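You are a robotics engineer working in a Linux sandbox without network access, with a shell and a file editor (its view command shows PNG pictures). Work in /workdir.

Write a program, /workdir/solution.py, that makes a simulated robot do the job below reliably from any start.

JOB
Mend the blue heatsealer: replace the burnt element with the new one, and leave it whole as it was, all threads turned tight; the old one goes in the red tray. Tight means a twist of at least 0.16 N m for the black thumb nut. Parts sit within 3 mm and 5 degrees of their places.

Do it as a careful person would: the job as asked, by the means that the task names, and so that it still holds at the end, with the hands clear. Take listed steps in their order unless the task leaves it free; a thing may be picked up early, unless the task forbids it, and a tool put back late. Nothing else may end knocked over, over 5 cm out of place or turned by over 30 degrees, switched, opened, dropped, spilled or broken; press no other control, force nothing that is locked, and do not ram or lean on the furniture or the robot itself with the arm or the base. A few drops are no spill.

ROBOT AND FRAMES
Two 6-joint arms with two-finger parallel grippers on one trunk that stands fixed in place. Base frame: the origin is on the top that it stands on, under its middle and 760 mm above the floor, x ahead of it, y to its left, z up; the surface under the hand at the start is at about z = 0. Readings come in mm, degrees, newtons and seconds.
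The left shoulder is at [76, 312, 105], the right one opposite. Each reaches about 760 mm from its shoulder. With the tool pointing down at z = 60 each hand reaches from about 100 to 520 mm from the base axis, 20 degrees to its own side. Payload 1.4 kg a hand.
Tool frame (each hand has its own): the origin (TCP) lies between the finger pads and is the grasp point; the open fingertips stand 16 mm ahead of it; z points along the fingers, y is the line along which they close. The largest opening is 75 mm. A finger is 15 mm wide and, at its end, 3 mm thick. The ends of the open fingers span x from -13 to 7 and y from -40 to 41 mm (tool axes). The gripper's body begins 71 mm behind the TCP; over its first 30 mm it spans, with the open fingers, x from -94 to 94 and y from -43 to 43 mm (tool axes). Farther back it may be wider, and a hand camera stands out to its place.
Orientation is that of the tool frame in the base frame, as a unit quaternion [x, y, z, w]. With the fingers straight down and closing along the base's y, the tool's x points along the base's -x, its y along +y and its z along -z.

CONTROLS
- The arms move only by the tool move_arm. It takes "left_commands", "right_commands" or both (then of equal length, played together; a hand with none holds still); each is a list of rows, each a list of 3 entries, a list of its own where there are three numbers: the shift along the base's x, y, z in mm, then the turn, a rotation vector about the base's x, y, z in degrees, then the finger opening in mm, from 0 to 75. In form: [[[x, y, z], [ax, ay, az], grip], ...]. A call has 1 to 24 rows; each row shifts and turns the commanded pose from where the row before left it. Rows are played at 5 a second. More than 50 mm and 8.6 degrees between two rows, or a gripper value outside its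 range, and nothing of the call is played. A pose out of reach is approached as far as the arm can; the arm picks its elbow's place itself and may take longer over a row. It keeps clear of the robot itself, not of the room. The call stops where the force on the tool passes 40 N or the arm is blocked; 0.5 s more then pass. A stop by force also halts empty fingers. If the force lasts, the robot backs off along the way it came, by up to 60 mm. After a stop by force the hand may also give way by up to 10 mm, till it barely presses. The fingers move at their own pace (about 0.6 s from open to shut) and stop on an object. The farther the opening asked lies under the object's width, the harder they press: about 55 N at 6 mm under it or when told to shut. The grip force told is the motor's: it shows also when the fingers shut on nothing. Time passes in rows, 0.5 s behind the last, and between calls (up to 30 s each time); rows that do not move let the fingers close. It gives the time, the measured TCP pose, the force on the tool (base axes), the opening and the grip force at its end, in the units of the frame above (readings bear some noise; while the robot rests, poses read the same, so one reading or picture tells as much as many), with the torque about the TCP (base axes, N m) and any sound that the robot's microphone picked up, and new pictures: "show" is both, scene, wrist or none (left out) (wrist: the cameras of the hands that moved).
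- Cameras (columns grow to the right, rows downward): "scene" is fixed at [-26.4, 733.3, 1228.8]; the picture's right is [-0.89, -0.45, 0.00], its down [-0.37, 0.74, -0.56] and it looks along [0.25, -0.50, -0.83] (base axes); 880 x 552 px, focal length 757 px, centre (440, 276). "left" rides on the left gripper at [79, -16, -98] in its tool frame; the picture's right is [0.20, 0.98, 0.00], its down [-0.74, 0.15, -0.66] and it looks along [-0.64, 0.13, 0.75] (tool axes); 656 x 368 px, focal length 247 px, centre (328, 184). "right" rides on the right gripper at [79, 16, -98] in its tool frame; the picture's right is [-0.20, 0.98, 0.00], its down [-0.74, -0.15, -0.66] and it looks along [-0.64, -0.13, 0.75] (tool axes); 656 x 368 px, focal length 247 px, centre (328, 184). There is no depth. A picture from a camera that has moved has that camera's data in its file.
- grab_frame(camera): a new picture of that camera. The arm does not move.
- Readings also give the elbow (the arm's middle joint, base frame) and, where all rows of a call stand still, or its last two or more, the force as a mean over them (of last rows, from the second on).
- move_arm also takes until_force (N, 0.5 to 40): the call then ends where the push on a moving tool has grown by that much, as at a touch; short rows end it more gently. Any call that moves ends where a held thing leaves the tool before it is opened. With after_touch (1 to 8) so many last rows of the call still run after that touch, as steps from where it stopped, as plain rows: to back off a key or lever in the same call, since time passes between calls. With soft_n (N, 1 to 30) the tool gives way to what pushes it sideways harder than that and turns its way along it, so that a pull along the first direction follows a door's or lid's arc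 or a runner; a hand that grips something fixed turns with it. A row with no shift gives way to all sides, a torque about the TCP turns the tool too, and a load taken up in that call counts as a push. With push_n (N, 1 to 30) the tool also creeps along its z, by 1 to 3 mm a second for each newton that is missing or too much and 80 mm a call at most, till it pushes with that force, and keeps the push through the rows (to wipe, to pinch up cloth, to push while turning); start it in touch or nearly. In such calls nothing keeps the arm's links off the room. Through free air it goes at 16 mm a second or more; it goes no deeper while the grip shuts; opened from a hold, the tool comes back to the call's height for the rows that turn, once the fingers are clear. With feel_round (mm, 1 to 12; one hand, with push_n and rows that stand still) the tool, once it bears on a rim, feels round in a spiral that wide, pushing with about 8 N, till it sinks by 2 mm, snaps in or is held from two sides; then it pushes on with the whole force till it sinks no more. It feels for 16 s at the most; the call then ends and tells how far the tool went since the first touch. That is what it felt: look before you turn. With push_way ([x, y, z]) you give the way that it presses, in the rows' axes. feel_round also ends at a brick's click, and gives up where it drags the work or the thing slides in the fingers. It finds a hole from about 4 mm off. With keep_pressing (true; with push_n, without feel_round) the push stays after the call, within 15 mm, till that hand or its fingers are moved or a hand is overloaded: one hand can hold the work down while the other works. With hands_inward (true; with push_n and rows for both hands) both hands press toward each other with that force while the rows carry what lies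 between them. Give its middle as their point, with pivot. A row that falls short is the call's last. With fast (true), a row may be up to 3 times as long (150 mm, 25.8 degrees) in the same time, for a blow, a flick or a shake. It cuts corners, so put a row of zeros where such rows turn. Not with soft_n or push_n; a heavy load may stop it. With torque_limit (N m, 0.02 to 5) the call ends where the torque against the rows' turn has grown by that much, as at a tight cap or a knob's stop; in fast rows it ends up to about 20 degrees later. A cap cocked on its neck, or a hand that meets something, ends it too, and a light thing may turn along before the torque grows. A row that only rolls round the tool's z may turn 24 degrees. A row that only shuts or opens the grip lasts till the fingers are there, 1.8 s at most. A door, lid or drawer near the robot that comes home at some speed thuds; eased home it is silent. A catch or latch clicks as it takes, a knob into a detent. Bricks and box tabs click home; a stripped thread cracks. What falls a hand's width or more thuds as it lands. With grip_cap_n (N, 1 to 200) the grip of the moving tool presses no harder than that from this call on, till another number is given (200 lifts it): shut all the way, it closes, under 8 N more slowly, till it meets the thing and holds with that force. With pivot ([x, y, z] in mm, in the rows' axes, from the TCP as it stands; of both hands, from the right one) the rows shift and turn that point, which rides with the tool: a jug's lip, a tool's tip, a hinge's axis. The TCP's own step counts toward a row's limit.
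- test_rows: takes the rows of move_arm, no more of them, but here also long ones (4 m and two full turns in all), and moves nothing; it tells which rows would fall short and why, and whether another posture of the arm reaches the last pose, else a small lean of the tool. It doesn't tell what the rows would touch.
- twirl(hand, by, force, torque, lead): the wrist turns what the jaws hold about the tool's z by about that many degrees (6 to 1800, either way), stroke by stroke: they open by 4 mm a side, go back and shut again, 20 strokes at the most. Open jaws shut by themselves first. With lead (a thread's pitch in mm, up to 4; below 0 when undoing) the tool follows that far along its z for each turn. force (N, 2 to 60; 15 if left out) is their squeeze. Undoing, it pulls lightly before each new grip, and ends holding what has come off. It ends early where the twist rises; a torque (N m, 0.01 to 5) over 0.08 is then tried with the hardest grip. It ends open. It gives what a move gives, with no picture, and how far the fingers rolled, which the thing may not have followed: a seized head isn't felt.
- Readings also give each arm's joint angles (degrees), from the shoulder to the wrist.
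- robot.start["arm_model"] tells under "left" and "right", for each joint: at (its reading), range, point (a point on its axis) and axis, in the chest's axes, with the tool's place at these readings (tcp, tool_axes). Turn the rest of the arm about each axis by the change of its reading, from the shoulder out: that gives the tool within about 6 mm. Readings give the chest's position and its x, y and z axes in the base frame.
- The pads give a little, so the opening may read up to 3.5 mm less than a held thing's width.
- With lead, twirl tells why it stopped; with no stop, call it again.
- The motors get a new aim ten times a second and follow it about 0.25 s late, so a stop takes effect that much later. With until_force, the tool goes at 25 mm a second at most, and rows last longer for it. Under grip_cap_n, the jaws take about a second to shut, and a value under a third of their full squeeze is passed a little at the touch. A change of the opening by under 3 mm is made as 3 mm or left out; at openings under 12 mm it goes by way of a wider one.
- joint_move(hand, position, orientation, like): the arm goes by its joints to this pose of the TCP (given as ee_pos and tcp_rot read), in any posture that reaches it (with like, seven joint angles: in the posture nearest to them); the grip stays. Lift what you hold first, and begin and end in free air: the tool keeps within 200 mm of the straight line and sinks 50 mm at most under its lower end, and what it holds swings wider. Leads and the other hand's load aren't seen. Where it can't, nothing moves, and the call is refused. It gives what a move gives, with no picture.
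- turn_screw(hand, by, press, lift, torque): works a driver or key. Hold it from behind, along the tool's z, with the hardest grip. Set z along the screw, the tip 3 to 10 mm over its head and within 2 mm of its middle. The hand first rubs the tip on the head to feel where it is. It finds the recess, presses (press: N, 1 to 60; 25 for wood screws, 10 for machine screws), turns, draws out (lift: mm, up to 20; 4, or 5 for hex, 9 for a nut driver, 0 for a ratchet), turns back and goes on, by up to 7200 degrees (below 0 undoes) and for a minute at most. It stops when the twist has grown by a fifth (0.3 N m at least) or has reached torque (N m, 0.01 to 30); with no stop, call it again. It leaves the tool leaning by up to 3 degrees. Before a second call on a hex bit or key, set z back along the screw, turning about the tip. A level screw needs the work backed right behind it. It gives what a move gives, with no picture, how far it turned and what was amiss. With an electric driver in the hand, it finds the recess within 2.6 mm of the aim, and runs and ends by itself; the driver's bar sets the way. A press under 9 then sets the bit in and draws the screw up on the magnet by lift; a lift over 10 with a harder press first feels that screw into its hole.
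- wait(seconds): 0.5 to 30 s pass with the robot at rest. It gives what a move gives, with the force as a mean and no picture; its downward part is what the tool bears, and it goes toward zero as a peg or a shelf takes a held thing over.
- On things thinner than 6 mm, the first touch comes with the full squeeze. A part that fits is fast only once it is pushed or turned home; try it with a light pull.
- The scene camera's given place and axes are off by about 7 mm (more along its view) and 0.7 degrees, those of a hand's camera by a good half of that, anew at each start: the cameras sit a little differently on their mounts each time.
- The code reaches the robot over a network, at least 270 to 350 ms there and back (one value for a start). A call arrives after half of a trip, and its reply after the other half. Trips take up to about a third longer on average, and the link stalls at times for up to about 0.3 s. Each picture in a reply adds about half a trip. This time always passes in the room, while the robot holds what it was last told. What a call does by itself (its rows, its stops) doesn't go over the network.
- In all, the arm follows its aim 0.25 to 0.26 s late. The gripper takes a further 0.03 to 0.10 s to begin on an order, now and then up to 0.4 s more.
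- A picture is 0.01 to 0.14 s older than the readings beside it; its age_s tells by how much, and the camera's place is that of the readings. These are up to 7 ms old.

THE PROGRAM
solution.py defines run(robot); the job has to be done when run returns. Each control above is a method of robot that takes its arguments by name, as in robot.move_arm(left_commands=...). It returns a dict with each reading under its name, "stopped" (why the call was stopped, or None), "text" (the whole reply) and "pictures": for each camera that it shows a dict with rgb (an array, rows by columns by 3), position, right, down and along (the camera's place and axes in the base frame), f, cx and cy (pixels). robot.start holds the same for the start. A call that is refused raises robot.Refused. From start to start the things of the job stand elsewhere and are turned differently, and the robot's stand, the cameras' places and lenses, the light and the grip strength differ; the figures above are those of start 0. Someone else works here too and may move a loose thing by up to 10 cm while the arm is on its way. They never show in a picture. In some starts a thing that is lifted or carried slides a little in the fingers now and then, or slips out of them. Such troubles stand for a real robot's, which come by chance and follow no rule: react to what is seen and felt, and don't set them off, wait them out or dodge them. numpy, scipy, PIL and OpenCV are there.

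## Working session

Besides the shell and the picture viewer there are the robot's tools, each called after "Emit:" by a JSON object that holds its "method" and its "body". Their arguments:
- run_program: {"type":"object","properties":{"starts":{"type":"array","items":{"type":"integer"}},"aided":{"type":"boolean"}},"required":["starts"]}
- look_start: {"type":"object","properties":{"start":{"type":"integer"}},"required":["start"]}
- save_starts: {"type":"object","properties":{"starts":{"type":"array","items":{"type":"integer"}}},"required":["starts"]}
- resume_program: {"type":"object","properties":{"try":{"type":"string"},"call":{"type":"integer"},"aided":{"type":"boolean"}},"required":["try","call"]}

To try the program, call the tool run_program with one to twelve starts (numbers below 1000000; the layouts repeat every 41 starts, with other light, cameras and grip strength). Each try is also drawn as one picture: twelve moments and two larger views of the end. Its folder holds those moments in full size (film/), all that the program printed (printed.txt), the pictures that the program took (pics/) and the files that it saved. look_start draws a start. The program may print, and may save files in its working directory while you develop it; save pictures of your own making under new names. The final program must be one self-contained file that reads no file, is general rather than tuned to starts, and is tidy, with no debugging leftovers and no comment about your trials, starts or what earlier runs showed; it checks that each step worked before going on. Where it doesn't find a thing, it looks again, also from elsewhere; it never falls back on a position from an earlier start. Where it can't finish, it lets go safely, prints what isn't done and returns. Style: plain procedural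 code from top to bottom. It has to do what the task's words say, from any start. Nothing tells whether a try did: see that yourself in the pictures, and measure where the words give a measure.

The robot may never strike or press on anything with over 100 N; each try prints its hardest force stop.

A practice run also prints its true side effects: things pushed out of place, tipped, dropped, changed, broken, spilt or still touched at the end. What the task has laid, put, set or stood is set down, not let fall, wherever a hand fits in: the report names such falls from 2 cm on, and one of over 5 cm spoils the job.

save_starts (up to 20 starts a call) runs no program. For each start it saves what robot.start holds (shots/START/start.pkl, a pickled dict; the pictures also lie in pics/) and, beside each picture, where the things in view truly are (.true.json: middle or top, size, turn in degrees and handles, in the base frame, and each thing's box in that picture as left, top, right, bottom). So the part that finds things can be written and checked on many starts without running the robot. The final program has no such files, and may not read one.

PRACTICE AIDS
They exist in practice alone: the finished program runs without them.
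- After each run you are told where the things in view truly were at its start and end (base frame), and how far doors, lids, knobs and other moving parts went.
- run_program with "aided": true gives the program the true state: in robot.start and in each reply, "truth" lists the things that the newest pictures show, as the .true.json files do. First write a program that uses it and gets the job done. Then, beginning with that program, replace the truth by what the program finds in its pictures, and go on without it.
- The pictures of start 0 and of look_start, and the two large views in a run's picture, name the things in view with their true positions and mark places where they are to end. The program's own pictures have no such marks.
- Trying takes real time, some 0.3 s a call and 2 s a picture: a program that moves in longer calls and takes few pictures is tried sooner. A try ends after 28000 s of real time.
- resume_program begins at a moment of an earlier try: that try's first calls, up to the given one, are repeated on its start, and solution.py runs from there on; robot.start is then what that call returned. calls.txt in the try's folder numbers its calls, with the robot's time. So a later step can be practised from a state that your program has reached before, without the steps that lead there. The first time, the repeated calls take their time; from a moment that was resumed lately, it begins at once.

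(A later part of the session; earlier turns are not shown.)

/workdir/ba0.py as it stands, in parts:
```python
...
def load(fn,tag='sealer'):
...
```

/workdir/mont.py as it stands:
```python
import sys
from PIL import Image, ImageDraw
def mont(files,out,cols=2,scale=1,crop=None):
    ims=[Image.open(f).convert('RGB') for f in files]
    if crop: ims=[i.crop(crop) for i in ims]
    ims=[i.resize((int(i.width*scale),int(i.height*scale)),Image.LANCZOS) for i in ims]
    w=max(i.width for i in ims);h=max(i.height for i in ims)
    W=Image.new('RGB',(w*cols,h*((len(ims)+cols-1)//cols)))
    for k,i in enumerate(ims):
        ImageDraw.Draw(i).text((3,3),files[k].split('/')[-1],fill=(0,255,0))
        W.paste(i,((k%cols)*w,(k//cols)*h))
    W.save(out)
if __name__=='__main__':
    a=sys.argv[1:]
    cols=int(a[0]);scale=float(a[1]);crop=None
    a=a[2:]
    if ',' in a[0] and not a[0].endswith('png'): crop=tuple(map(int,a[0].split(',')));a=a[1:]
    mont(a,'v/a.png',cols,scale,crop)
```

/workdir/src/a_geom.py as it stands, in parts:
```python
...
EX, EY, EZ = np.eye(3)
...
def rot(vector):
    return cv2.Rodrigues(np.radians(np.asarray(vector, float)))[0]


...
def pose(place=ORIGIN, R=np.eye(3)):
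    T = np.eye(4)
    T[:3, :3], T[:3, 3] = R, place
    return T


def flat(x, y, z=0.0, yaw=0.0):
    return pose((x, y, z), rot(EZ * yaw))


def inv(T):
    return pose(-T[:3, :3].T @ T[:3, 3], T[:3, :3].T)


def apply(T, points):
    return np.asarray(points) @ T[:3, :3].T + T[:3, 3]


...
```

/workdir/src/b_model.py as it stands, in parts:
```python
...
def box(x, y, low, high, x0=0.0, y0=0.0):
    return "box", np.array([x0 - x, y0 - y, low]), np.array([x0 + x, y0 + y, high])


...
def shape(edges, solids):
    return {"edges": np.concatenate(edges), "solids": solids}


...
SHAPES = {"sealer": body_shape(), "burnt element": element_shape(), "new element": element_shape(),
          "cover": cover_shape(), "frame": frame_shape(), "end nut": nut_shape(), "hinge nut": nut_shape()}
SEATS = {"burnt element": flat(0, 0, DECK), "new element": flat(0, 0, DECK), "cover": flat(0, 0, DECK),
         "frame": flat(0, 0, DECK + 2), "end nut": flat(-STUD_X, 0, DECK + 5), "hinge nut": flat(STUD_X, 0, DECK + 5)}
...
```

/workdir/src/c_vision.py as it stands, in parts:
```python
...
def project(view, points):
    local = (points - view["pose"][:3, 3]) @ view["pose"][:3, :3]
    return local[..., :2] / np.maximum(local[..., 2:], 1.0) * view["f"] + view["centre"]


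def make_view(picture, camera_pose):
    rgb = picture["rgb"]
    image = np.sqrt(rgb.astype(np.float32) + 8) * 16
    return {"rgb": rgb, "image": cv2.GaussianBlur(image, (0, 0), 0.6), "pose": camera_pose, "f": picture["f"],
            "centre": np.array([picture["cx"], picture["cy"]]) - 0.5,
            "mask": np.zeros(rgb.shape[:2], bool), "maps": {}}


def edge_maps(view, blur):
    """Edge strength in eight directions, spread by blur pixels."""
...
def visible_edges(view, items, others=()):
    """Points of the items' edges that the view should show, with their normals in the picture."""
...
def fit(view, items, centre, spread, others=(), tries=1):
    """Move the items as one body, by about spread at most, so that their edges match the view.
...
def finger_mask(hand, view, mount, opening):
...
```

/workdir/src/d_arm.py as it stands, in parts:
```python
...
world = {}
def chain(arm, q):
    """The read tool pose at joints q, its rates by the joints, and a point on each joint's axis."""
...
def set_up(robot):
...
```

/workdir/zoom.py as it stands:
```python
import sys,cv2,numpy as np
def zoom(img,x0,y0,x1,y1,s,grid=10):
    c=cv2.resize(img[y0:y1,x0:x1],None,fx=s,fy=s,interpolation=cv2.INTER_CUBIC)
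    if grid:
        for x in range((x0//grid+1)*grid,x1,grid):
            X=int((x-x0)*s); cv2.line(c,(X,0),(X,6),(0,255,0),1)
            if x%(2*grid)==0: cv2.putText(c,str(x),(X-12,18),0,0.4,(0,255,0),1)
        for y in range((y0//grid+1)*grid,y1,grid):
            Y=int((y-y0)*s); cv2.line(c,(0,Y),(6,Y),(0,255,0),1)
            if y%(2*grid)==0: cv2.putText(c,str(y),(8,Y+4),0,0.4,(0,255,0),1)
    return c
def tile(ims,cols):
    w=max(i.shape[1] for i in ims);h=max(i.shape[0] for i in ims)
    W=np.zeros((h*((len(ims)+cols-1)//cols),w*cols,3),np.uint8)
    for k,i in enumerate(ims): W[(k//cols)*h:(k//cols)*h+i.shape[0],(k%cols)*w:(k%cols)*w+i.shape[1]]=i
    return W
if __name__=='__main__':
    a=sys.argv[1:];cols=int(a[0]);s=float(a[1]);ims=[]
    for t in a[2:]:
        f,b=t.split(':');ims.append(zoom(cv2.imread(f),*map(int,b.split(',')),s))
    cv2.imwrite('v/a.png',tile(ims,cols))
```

```bash
cd /workdir && cat runs/010_start8/printed.txt
```

```text
nut in hand [ 0.3  -0.14  0.19 -0.5   0.19  0.  ] 1.0 [0.44 0.65 0.82 1.17 1.47 0.01]
True
== checkpoint d call 327 look 34 t 613.8
98 [ 0.95  1.38  1.43  0.05 -0.24 -0.16] [0.5 0.6 0.2]
95 [-0.48  0.52  0.29 -0.17  0.19 -0.08] [ 1.2 -0.7  0.4]
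92 [-0.37  0.66  0.36 -0.17  0.19 -0.07] [ 0.2  0.5 -0.1]
89 [-0.58  0.34  0.65 -0.3   0.24 -0.07] [-1.4 -0.8  2.7]
86 [-0.42  0.37  3.67 -0.3   0.23 -0.13] [ 0.3 -0.1  4.9]
83 [-0.5   0.29  6.66 -0.3   0.23 -0.17] [0.  0.4 7.4]
[('black thumb nut', [350.0, 52.0, 73.0], -90.0), ('black thumb nut', [350.0, -176.0, 78.0], -88.0)]
lift 1.0 [ -1.1   1.3 -10.3]
0 miss [ 0.11  0.6  -0.37] [ 1.9 -1.   1.4] [ 0.12 -0.02  0.02] [([350.0, -176.0, 78.0], 153.0)]
lift 0.3 [-2.  -1.3 -3.4]
1 miss [ 0.01 -0.12  1.27] [2.1 0.9 1.6] [-0.08  0.01  0.  ] [([350.0, -176.0, 77.0], 32.0)]
2 miss [ 0.38 -1.    0.01] [2.9 0.8 2.3] [-0.01  0.23  0.07] [([349.0, -176.0, 77.0], -87.0)]
3 miss [-0.79  0.12  0.54] [ 0.9 -0.6  1.7] [0.16 0.   0.04] [([349.0, -176.0, 77.0], 154.0)]
4 miss [ 0.35 -0.81 -0.37] [-0.3  0.   0.4] [ 0.24 -0.24 -0.02] [([349.0, -176.0, 77.0], 34.0)]
5 miss [-0.42 -0.48 -0.4 ] [ 0.8 -0.6  0.4] [ 0.19 -0.06  0.03] [([349.0, -176.0, 76.0], -84.0)]
6 miss [ 0.01 -0.33  0.65] [2.4 0.9 1.8] [0.01 0.19 0.04] [([349.0, -176.0, 76.0], 156.0)]
7 miss [-0.52 -0.56  1.04] [1.  0.7 1. ] [ 0.03 -0.03  0.04] [([349.0, -176.0, 76.0], 36.0)]
8 miss [-0.52 -0.33 -0.47] [-0.3 -0.3 -0.7] [ 0.34 -0.25  0.01] [([349.0, -176.0, 75.0], -83.0)]
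9 miss [ 0.19 -0.66  1.2 ] [ 0.5 -2.4  2. ] [ 0.25 -0.11  0.1 ] [([349.0, -176.0, 75.0], 157.0)]
10 miss [-0.19 -0.21  0.23] [-0.4 -0.8  0.9] [ 0.38 -0.22  0.02] [([349.0, -176.0, 75.0], 36.0)]
11 miss [-0.19 -0.17  0.47] [0.  0.8 1.2] [ 0.17 -0.22  0.05] [([349.0, -176.0, 75.0], -82.0)]
12 miss [ 0.23 -0.49  0.7 ] [ 0.8 -1.2  1.6] [0.17 0.02 0.04] [([349.0, -176.0, 74.0], 158.0)]
13 miss [ 0.47 -0.56  0.84] [2.2 0.  2.3] [-0.15  0.22  0.05] [([349.0, -176.0, 74.0], 37.0)]
14 miss [ 0.6  -0.75 -0.03] [ 2.4 -0.4  2.1] [ 0.01 -0.04  0.03] [([349.0, -176.0, 74.0], -83.0)]
15 miss [ 0.08 -0.47  0.78] [1.7 0.7 2.5] [-0.09  0.11  0.01] [([349.0, -176.0, 74.0], 157.0)]
16 miss [-0.37  0.19  0.2 ] [ 0.2 -0.8  0.8] [0.14 0.05 0.02] [([349.0, -176.0, 73.0], 37.0)]
17 miss [ 1.   -1.04  0.08] [ 1.7 -0.1  2.8] [-0.14  0.2   0.09] [([349.0, -176.0, 73.0], -84.0)]
   [call 438 move_arm stopped: stopped in row 7 (right hand): the torque grew by the amount asked; the commanded pose is now the measured one]
time: 927.0
left_ee_pos: [396.0, 297.6, 137.7]
left_tcp_rot: [-0.003, 1.0, -0.003, 0.0]
left_contact_force: [0.1, -0.5, -0.1]
left_torque: [-0.03, -0.01, 0.0]
left_opening: 75.0
left_grip_force: 0.1
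left_joint angles: [0.2, 24.7, 0.0, 71.6, 83.8, 89.6, 0.6]
left_elbow: [190.0, 299.9, 345.0]
right_ee_pos: [348.5, -171.5, 86.8]
right_tcp_rot: [-0.429, 0.903, 0.01, 0.017]
right_contact_force: [-0.2, 1.0, 0.1]
right_torque: [-0.2, -0.14, -0.03]
right_opening: 24.4
right_grip_force: 36.0
right_joint angles: [26.7, 16.9, 0.0, 93.5, 67.7, 88.9, -24.1]
right_elbow: [146.0, -257.1, 358.0]
right joints allow a turn about the tool's z of: [150.0, -90.0]
chest position: [-0.0, -0.1, 104.9]
chest axes: [[1.0, 0.0, 0.0], [0.0, 1.0, 0.0], [0.0, 0.0, 1.0]]
stopped in row 7 (right hand): the torque grew by the amount asked; the commanded pose is now the measured one
[-0.1  -0.09 -0.06] [('black thumb nut', [350.0, 52.0, 73.0], -90.0), ('black thumb nut', [350.0, -176.0, 73.0], -112.0)]
== checkpoint e call 439 look 54 t 928.0
```

```bash
cd /workdir && for r in 006 007 008 009 010; do ls -l --time-style=full-iso runs/${r}_start8/solution.py runs/${r}_start8/printed.txt runs/${r}_start8/film.png runs/${r}_start8/ck* | awk '{print $7,$9}'; done; ls -l --time-style=full-iso runs/010_start8/looks | awk '{print $7,$9}' | sed -n '2p;8p;9p;10p;27p'; ls -l --time-style=full-iso solution.py
```

```text
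05:46:49.262763874 runs/006_start8/ck_a.pkl
00:00:00.000000000 runs/006_start8/film.png
05:46:49.259612786 runs/006_start8/printed.txt
05:46:29.080786007 runs/006_start8/solution.py
05:53:18.065111599 runs/007_start8/ck_b.pkl
00:00:00.000000000 runs/007_start8/film.png
05:54:49.344494969 runs/007_start8/printed.txt
05:50:35.636042551 runs/007_start8/solution.py
06:08:35.415052991 runs/008_start8/ck_c.pkl
00:00:00.000000000 runs/008_start8/film.png
06:08:35.409195701 runs/008_start8/printed.txt
05:56:40.174096103 runs/008_start8/solution.py
06:20:51.837532307 runs/009_start8/ck_c.pkl
00:00:00.000000000 runs/009_start8/film.png
06:20:51.834416817 runs/009_start8/printed.txt
06:09:39.058725428 runs/009_start8/solution.py
06:26:36.840851753 runs/010_start8/ck_d.pkl
06:34:11.179228322 runs/010_start8/ck_e.pkl
00:00:00.000000000 runs/010_start8/film.png
06:34:11.177405212 runs/010_start8/printed.txt
06:22:45.893881489 runs/010_start8/solution.py
06:25:14.464540633 029.pkl
06:26:49.886466215 035.pkl
06:27:09.687303205 036.pkl
06:27:35.635930909 037.pkl
06:34:11.177405212 054.pkl
-rw-r--r-- 1 agent agent 30694 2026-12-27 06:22:24.599690831 +0000 solution.py
```

```bash
cd /workdir && ls runs/003_start0/pics/*.png | head -40; python mont.py 3 0.65 $(ls runs/003_start0/pics/*left.png | head -12)
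```

```text
runs/003_start0/pics/000_left.png
runs/003_start0/pics/000_right.png
runs/003_start0/pics/000_scene.png
runs/003_start0/pics/005_right.png
runs/003_start0/pics/008_right.png
runs/003_start0/pics/010_right.png
runs/003_start0/pics/012_right.png
runs/003_start0/pics/015_right.png
runs/003_start0/pics/018_right.png
runs/003_start0/pics/021_right.png
runs/003_start0/pics/023_right.png
```

View /workdir/v/a.png

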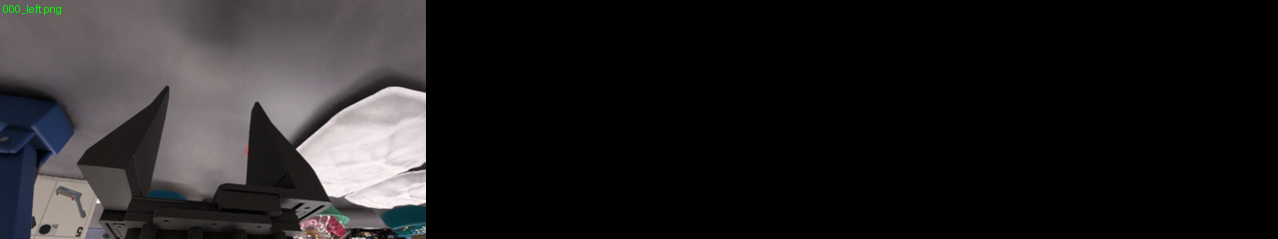

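```bash
cd /workdir && cat > lib.py <<'EOF'
import glob,pickle,json,os,sys
for _f in sorted(glob.glob('/workdir/src/*.py')): exec(compile(open(_f).read(),_f,'exec'))
np.set_printoptions(suppress=True, precision=2, linewidth=170)
from zoom import zoom,tile
def start(n): return pickle.load(open('/workdir/shots/%d/start.pkl'%n,'rb'))
def true_things(n): return json.load(open(glob.glob('/workdir/shots/%d/pics/*scene.true.json'%n)[0]))['things']
def sealer_of(n):
    c=[t for t in true_things(n) if t['name']=='blue heatsealer'][0]['centre'];return flat(c[0]+6,c[1]-116,0,90)
def cam_pose(p): return pose(p['position'],Rotation.from_matrix(np.array([p['right'],p['down'],p['along']]).T).as_matrix())
def load_look(fn):
    d=pickle.load(open(fn,'rb'));rgb=cv2.imdecode(d['png'],1)
    v=make_view(dict(rgb=rgb,f=d['f'],cx=328,cy=184),d['pose']);v['mask']=finger_mask(d['hand'],v,d['mount'],d['opening']);v['d']=d
    return v
def wire(img,view,T,lo,hi,s=1,col=(0,255,0),off=(0,0)):
    import itertools
    C=np.array(list(itertools.product(*zip(lo,hi))),float)
    for i in range(8):
        for j in range(i):
            if bin(i^j).count('1')==1:
                P=apply(T,np.linspace(C[i],C[j],12));ok=(P-view['pose'][:3,3])@view['pose'][:3,2]>10
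                u=((project(view,P[ok])+.5-off)*s*8).astype(np.int32)
                if len(u)>1: cv2.polylines(img,[u],False,col,1,cv2.LINE_AA,3)
def dots(img,view,items,others=(),s=1,off=(0,0)):
    for k,it in enumerate(items):
        P,n=visible_edges(view,[it],[i for i in items if i is not it]+list(others))
        for p in project(view,P): cv2.circle(img,tuple(((p+.5-off)*s).astype(int)),1,[(0,255,0),(0,0,255),(255,255,0),(255,0,255)][k%4],-1)
def big(view,s,box=None):
    im=view['rgb'][...,::-1]
    if box: im=im[box[1]:box[3],box[0]:box[2]]
    return cv2.resize(im,None,fx=s,fy=s,interpolation=cv2.INTER_CUBIC)
ALL=['sealer','burnt element','cover','frame','end nut','hinge nut']
def items_at(S,names=ALL): return [(SHAPES[n],S@SEATS.get(n,np.eye(4))) for n in names]
EOF
cat > t1.py <<'EOF'
from lib import *
ims=[]
for n in (0,1,2,3,5,7,10,11,12):
    p=start(n)['pictures']['scene'];v=make_view(p,cam_pose(p));S=sealer_of(n)
    f=fit(v,items_at(S),v['pose'][:3,3],(7,7,7,.8,.8,.8),tries=3);v['pose']=inv(f['move'])@v['pose'];print(n,f['share'],f['twist'])
    u=project(v,apply(S,[[230,0,170]]))[0];x0=int(np.clip(u[0]-150,0,v['rgb'].shape[1]-300));y0=int(np.clip(u[1]-120,0,v['rgb'].shape[0]-240))
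    im=big(v,2,(x0,y0,x0+300,y0+240))
    H=S@pose((165,0,75),rot(-EY*55))
    wire(im,v,H,(0,-20,-15),(320,20,15),2,off=(x0,y0))
    wire(im,v,S,(-133,-40,0),(190,40,60),2,(0,0,255),off=(x0,y0))
    ims.append(im)
cv2.imwrite('v/a.png',tile(ims,3))
EOF
python t1.py
```

```text
0 0.9399477806788512 [-1.93  6.99  4.24  0.03 -0.43  0.43]
1 0.8229166666666666 [-3.96 13.21 12.5  -0.33 -1.14 -0.03]
2 0.9331619537275064 [-1.23 -0.71  2.57 -0.05 -0.83  0.53]
3 0.9176319176319176 [-1.31 -4.34 -1.88 -0.02 -0.07  0.04]
5 0.9395017793594306 [ 1.92  0.41  8.72 -0.37  0.25 -0.05]
7 0.9348958333333334 [ 0.34 -3.63 -0.74 -0.03 -0.21  0.2 ]
10 0.889920424403183 [-1.44 -1.97  0.33 -0.12  0.07 -0.27]
11 0.9442467378410438 [-2.02  1.72 -2.   -0.02  0.02  0.37]
12 0.9422336328626444 [ 1.26 -0.74  2.03 -0.05 -0.54 -0.24]
```

View /workdir/v/a.png

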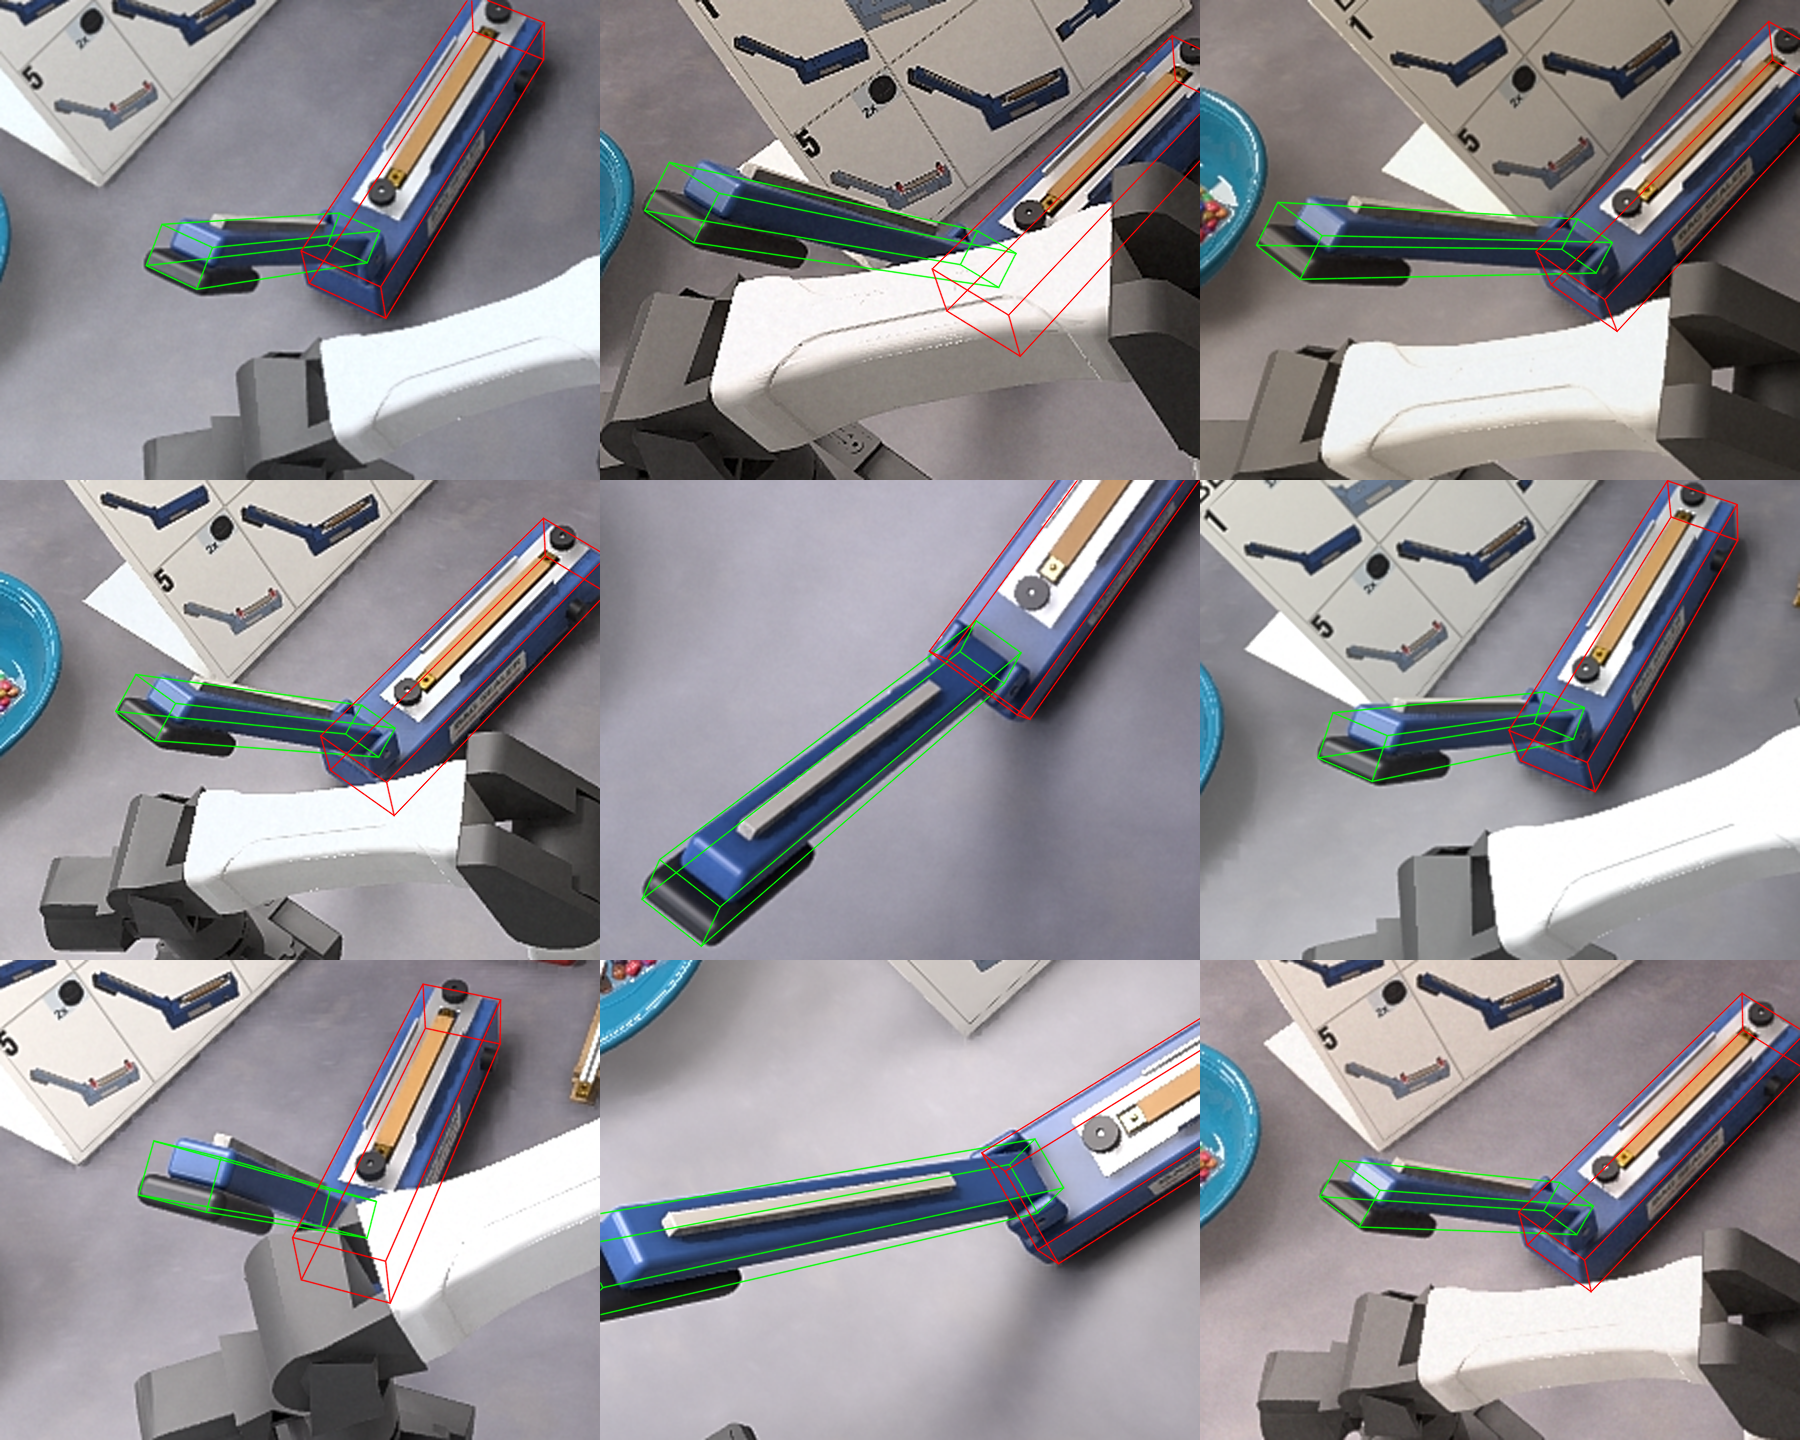

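```bash
cd /workdir && cat > t2.py <<'EOF'
from lib import *
import itertools
V=[]
for n in (0,1,2,3,5,7,10,11,12,14,15,17,19,20,21):
    p=start(n)['pictures']['scene'];v=make_view(p,cam_pose(p));S=sealer_of(n)
    f=fit(v,items_at(S),v['pose'][:3,3],(7,7,7,.8,.8,.8),tries=3);v['pose']=inv(S)@inv(f['move'])@v['pose']
    if f['share']>.85: V.append(v)
for fn in sorted(glob.glob('runs/010_start8/looks/*.pkl'))[:6]+sorted(glob.glob('runs/006_start8/looks/*.pkl'))[2:]:
    v=load_look(fn);S=v['d']['poses']['sealer'];f=fit(v,items_at(S,ALL[:4]+ALL[5:]),v['pose'][:3,3],(4,4,4,1,1,1),tries=2);v['pose']=inv(S)@inv(f['move'])@v['pose'];V.append(v)
pickle.dump([dict(v,maps={}) for v in V],open('V.pkl','wb'))
EOF
python t2.py; cat > t3.py <<'EOF'
from lib import *
V=pickle.load(open('V.pkl','rb'))
def rbox(lo,hi,r,step=8):
    lo=np.array(lo,float)+r;hi=np.array(hi,float)-r;E=[];I=np.eye(3)
    for a in range(3):
        b,c=(a+1)%3,(a+2)%3
        for sb in(-1,1):
            for sc in(-1,1):
                p=lo.copy();p[b]=hi[b] if sb>0 else lo[b];p[c]=hi[c] if sc>0 else lo[c];q=p.copy();q[a]=hi[a]
                n=24 if a==0 else 5
                t=(np.arange(n)[:,None]+.5)/n
                E.append(np.c_[p+(q-p)*t,np.tile(np.r_[I[a],sb*I[b],sc*I[c],r],(n,1))])
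    return shape(E,[('box',lo-r*.7,hi+r*.7)])
P=dict(ang=60,hx=172,L=290,w=18,t=12,p0=55,p1=250,pw=5,pt=20,h0=190,h1=305,hw=22,ht=34)
def items(P):
    H=pose((P['hx'],0,72),rot(-EY*P['ang']))
    return [(rbox((25,-P['w'],-P['t']),(P['L'],P['w'],P['t']),4),H),(rbox((P['p0'],-P['pw'],P['t']),(P['p1'],P['pw'],P['pt']),1.5),H),(rbox((P['h0'],-P['hw'],-P['ht']),(P['h1'],P['hw'],-P['t']),7),H)]
from scipy.ndimage import map_coordinates
def score(P,blur):
    it=items(P);s=0;c=0
    for v in V:
        try: pts,n=visible_edges(v,it)
        except Exception: continue
        if len(pts)<5: continue
        u=project(v,pts);way=np.round(np.arctan2(n[:,1],n[:,0])*8/np.pi).astype(int)%8
        s+=map_coordinates(edge_maps(v,blur),[way,u[:,1],u[:,0]],order=1).sum();c+=len(pts)
    return s/c
for blur,st in((3,3),(2,2),(1.2,1),(.8,.5)):
    best=score(P,blur)
    for it in range(6):
        ch=0
        for k in list(P)+['both']:
            for d in(st,-st):
                while 1:
                    Q=dict(P)
                    if k=='both': Q['ang']+=d*.2;Q['hx']+=d*.6
                    else: Q[k]+=d*(.3 if k=='ang' else 1)
                    s=score(Q,blur)
                    if s>best: best,P,ch=s,Q,1
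                    else: break
        if not ch: break
    print(best,{k:round(x,1) for k,x in P.items()})
ims=[]
for v in V[:6]+V[-3:]:
    u=project(v,np.array([[230.,0,170]]))[0];x0=int(np.clip(u[0]-150,0,v['rgb'].shape[1]-300));y0=int(np.clip(u[1]-120,0,v['rgb'].shape[0]-240))
    im=big(v,2,(x0,y0,x0+300,y0+240))
    for f,H in items(P):
        _,lo,hi=f['solids'][0];wire(im,v,H,lo,hi,2,off=(x0,y0))
    wire(im,v,np.eye(4),(155,-30,60),(189,30,88),2,(0,0,255),off=(x0,y0))
    ims.append(im)
cv2.imwrite('v/a.png',tile(ims,3))
EOF
time python t3.py
```

```text
1.0838557958584596 {'ang': 58.2, 'hx': 172, 'L': 302, 'w': 18, 't': 12, 'p0': 88, 'p1': 250, 'pw': 2, 'pt': 14, 'h0': 223, 'h1': 302, 'hw': 22, 'ht': 31}
0.9307049949331807 {'ang': 58.2, 'hx': 170, 'L': 302, 'w': 18, 't': 12, 'p0': 86, 'p1': 262, 'pw': 4, 'pt': 16, 'h0': 225, 'h1': 316, 'hw': 24, 'ht': 31}
0.8067739589557655 {'ang': 58.0, 'hx': 170.4, 'L': 301, 'w': 18, 't': 12, 'p0': 85, 'p1': 263, 'pw': 5, 'pt': 16, 'h0': 226, 'h1': 316, 'hw': 25, 'ht': 30}
0.752536382441187 {'ang': 57.9, 'hx': 169.6, 'L': 301.5, 'w': 18.5, 't': 12, 'p0': 86.5, 'p1': 262.5, 'pw': 5.5, 'pt': 16, 'h0': 227.5, 'h1': 317.0, 'hw': 25.5, 'ht': 30.0}
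real	0m15.540s
user	0m14.690s
sys	0m0.866s
```

View /workdir/v/a.png

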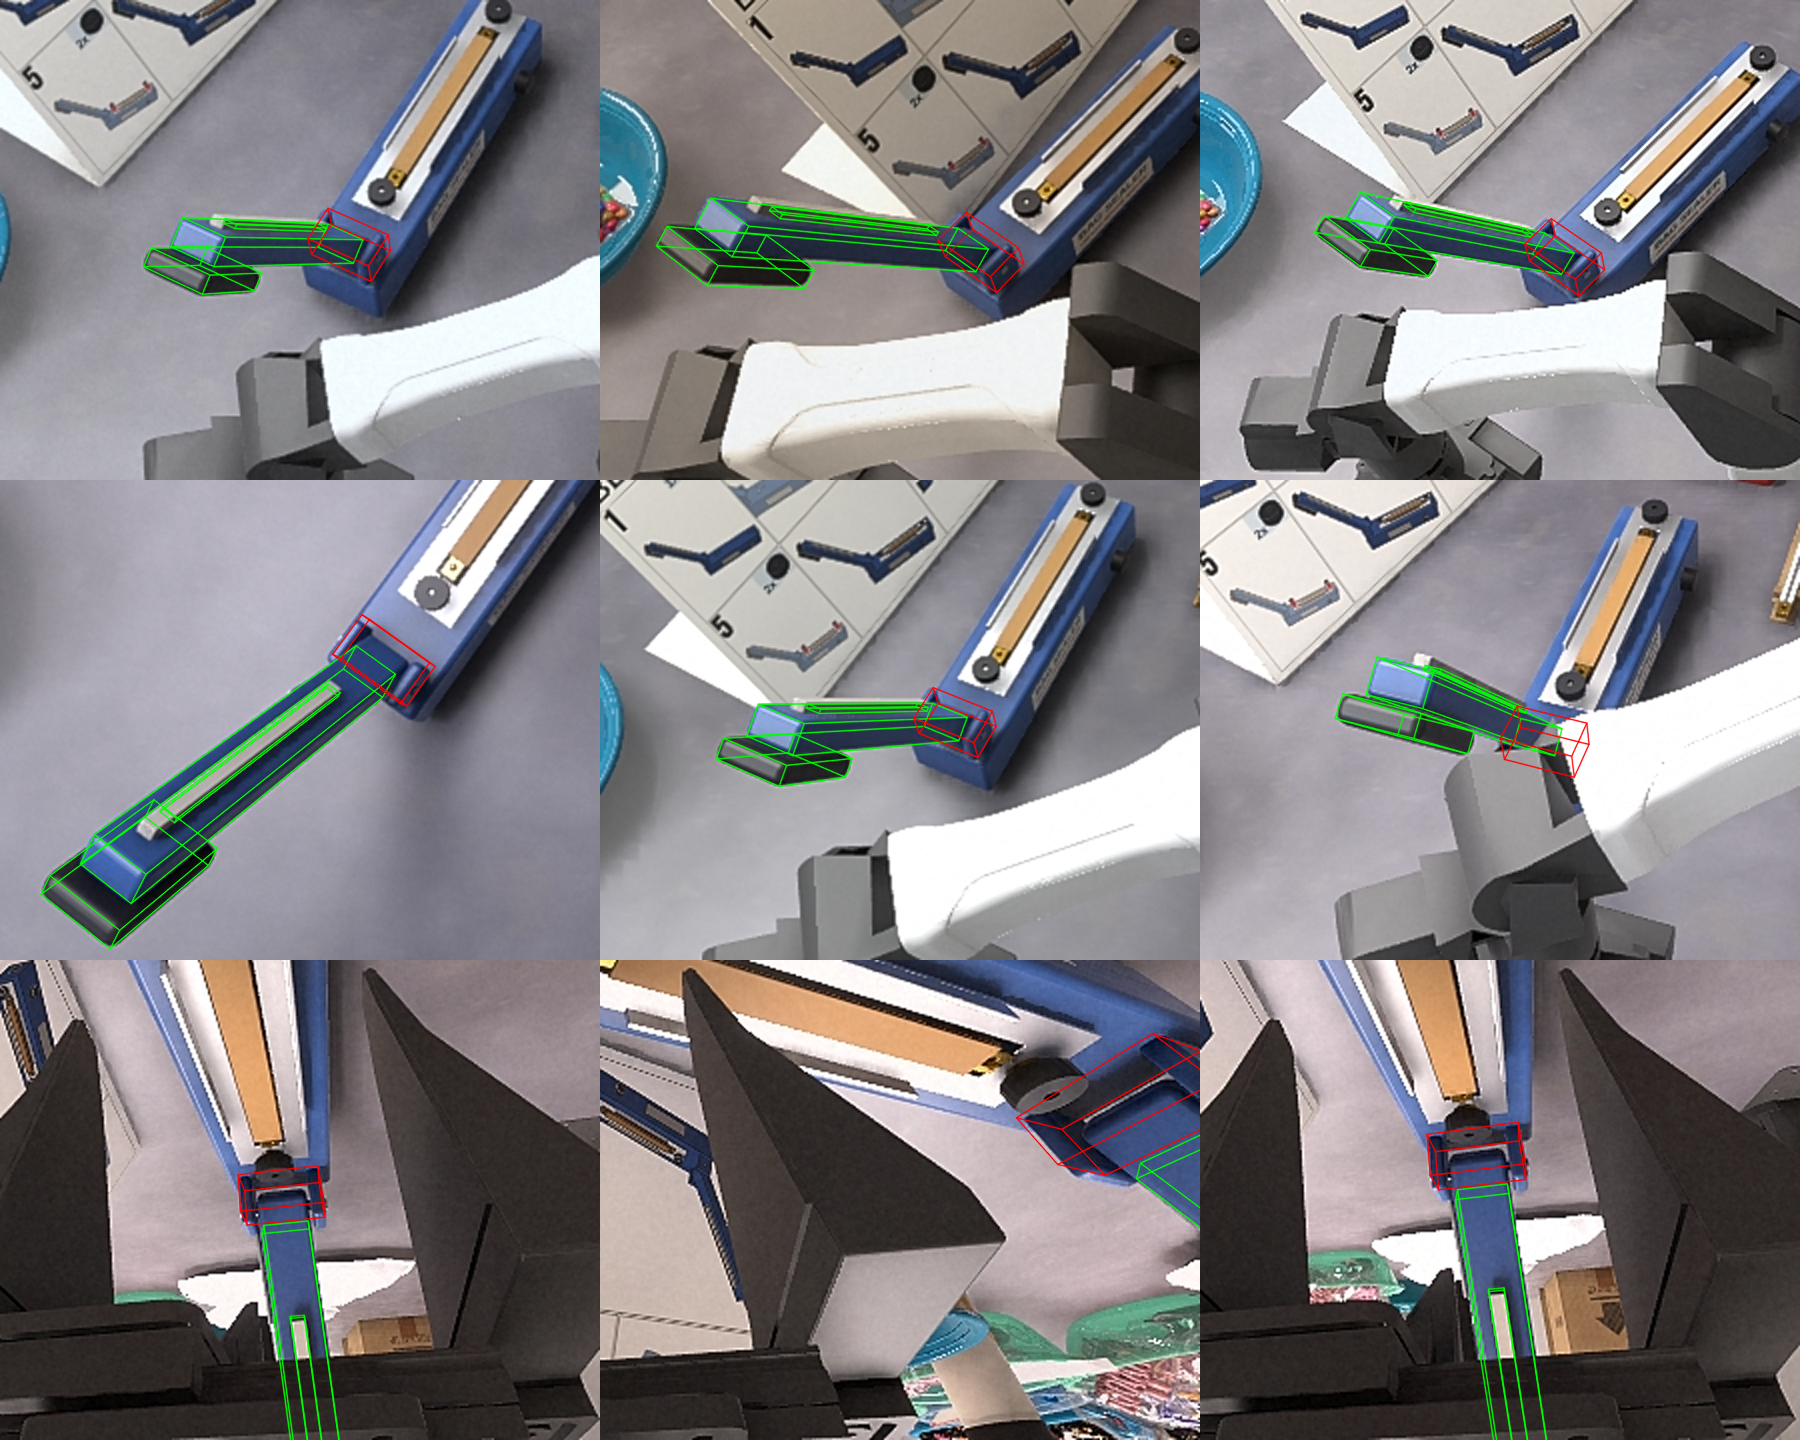

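```bash
cd /workdir && cat > t4.py <<'EOF'
from lib import *
class R: pass
ims=[]
for n in (8,9,18,27,22,29,4,16,33):
    r=R();r.start=start(n);set_up(r);arm=world['arms']['left']
    p=r.start['pictures']['scene'];v=make_view(p,cam_pose(p));S=sealer_of(n)
    f=fit(v,items_at(S),v['pose'][:3,3],(7,7,7,.8,.8,.8),tries=3)
    if f['share']>.75: v['pose']=inv(f['move'])@v['pose']
    T,_,pts=chain(arm,arm['q'])
    print(n,S[:2,3],round(f['share'],2),arm['q'],'\n',pts.round().tolist(),T[:3,3])
    u=project(v,np.array([[330.,280,250]]))[0];x0=int(np.clip(u[0]-200,0,v['rgb'].shape[1]-400));y0=int(np.clip(u[1]-160,0,v['rgb'].shape[0]-320))
    im=big(v,1.5,(x0,y0,x0+400,y0+320));o=(x0,y0)
    H=S@pose((169.6,0,72),rot(-EY*58))
    wire(im,v,H,(0,-18,-12),(302,18,12),1.5,off=o);wire(im,v,H,(227,-25,-30),(317,25,-12),1.5,off=o)
    u=((project(v,np.r_[pts,[T[:3,3]]])+.5-o)*1.5).astype(np.int32);cv2.polylines(im,[u],False,(0,0,255),1)
    for a in u: cv2.circle(im,tuple(a),3,(0,0,255),-1)
    cv2.putText(im,str(n),(5,20),0,.7,(0,255,255),2)
    ims.append(im)
cv2.imwrite('v/a.png',tile(ims,3))
EOF
python t4.py
```

```text
8 [350. -62.] 0.95 [ 0.14 24.63 71.59 83.78 89.66  0.49] 
 [[60.0, 300.0, 64.0], [80.0, 300.0, 105.0], [190.0, 300.0, 345.0], [440.0, 299.0, 378.0], [480.0, 299.0, 304.0], [440.0, 299.0, 269.0]] [396.1 297.7 137.7]
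9 [350. -62.] 0.93 [ 0.24 25.11 70.12 84.65 89.54  0.58] 
 [[60.0, 300.0, 64.0], [80.0, 300.0, 105.0], [192.0, 299.0, 344.0], [442.0, 298.0, 382.0], [481.0, 298.0, 308.0], [442.0, 298.0, 272.0]] [398.  296.8 141.2]
18 [350. -12.] 0.76 [12.14 23.89 75.25 80.41 90.57 12.6 ] 
 [[60.0, 300.0, 64.0], [80.0, 296.0, 105.0], [184.0, 273.0, 346.0], [430.0, 220.0, 367.0], [469.0, 212.0, 293.0], [431.0, 221.0, 257.0]] [388.2 221.4 126.1]
27 [350. -12.] 0.94 [12.15 23.65 73.5  81.86 89.74 11.7 ] 
 [[60.0, 300.0, 64.0], [80.0, 296.0, 105.0], [183.0, 273.0, 347.0], [428.0, 221.0, 376.0], [468.0, 212.0, 303.0], [430.0, 220.0, 267.0]] [387.9 219.3 134.9]
22 [350.  88.] 0.95 [ 0.35 24.72 74.32 81.3  89.54  0.13] 
 [[60.0, 300.0, 64.0], [80.0, 300.0, 105.0], [191.0, 299.0, 345.0], [442.0, 298.0, 366.0], [481.0, 297.0, 292.0], [441.0, 297.0, 256.0]] [396.5 296.5 125.7]
29 [350.  88.] 0.86 [ 0.29 24.67 75.66 80.01 90.46  0.52] 
 [[60.0, 300.0, 64.0], [80.0, 300.0, 105.0], [190.0, 299.0, 345.0], [442.0, 298.0, 360.0], [481.0, 298.0, 286.0], [441.0, 298.0, 251.0]] [396.5 299.3 119.9]
4 [400.  88.] 0.9 [11.88 24.76 73.49 82.35 89.52 11.64] 
 [[60.0, 300.0, 64.0], [79.0, 296.0, 105.0], [188.0, 273.0, 345.0], [433.0, 221.0, 369.0], [471.0, 213.0, 295.0], [432.0, 221.0, 260.0]] [386.6 220.6 129.2]
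16 [350.  38.] 0.9 [12.29 24.13 72.07 83.56 90.52 12.52] 
 [[60.0, 300.0, 64.0], [80.0, 296.0, 105.0], [185.0, 273.0, 346.0], [429.0, 220.0, 379.0], [468.0, 211.0, 305.0], [430.0, 220.0, 270.0]] [386.6 220.7 138.5]
33 [350.  38.] 0.93 [12.24 24.9  73.98 81.51 89.68 12.47] 
 [[60.0, 300.0, 64.0], [80.0, 296.0, 105.0], [188.0, 272.0, 344.0], [434.0, 219.0, 366.0], [472.0, 211.0, 292.0], [433.0, 219.0, 257.0]] [388.1 218.1 126. ]
```

View /workdir/v/a.png

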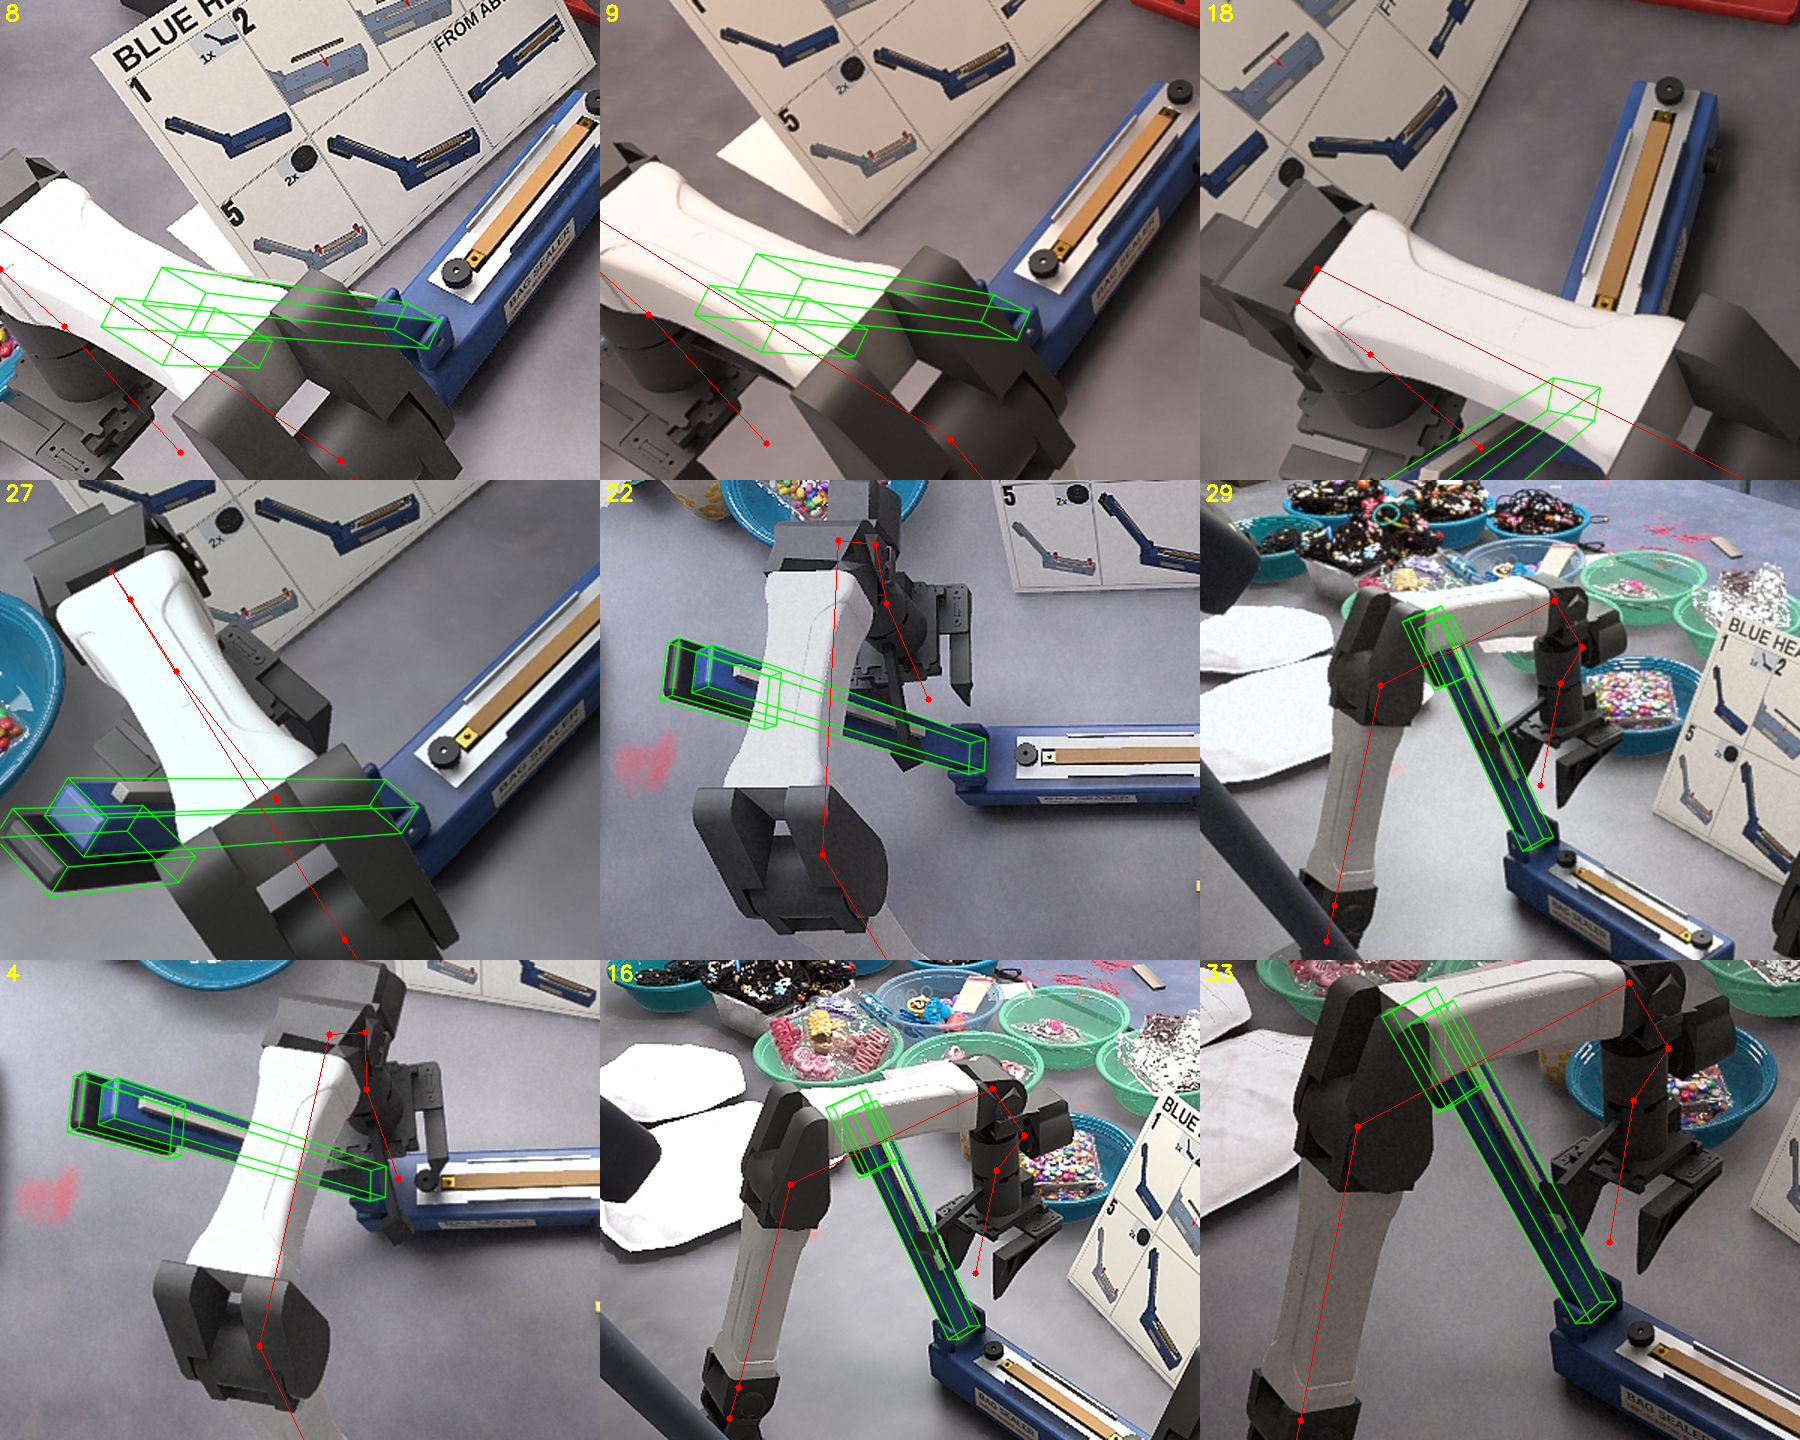

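```bash
cd /workdir && cat > t5.py <<'EOF'
from lib import *
class R: pass
ims=[]
B=[((-58,37,-62),(7,62,-30)),((-58,-62,-62),(7,-37,-30)),((-94,-43,-101),(7,43,-71)),((-74,-30,-190),(-14,30,-101)),((60,0,-120),(100,32,-95))]
for n,hand in ((33,'left'),(29,'left'),(16,'left'),(22,'left'),(4,'left'),(25,'left'),(0,'right'),(2,'right'),(5,'right'),(33,'right'),(29,'right'),(11,'right')):
    r=R();r.start=start(n);set_up(r);arm=world['arms'][hand]
    p=r.start['pictures']['scene'];v=make_view(p,cam_pose(p));S=sealer_of(n)
    f=fit(v,items_at(S),v['pose'][:3,3],(7,7,7,.8,.8,.8),tries=3)
    if f['share']>.75: v['pose']=inv(f['move'])@v['pose']
    T,_,pts=chain(arm,arm['q'])
    u=project(v,apply(T,[[0,0,-110]]))[0];w=int(170*v['f']/np.linalg.norm(T[:3,3]-v['pose'][:3,3]));s=450/(2*w)
    x0=int(np.clip(u[0]-w,0,v['rgb'].shape[1]-2*w));y0=int(np.clip(u[1]-w,0,max(0,v['rgb'].shape[0]-2*w)))
    im=big(v,s,(x0,y0,x0+2*w,y0+2*w));o=(x0,y0);im=(255*(im/255)**.6).astype(np.uint8)
    M=np.diag([1,1 if hand=='right' else -1,1,1.])
    for lo,hi in B: wire(im,v,T@M,lo,hi,s,off=o)
    u=((project(v,np.r_[pts,[T[:3,3]]])+.5-o)*s).astype(np.int32);cv2.polylines(im,[u],False,(0,0,255),1)
    cv2.putText(im,str(n)+hand,(5,20),0,.7,(0,255,255),2)
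    ims.append(im)
cv2.imwrite('v/a.png',tile(ims,4))
EOF
python t5.py
```

```text
(no output)
```

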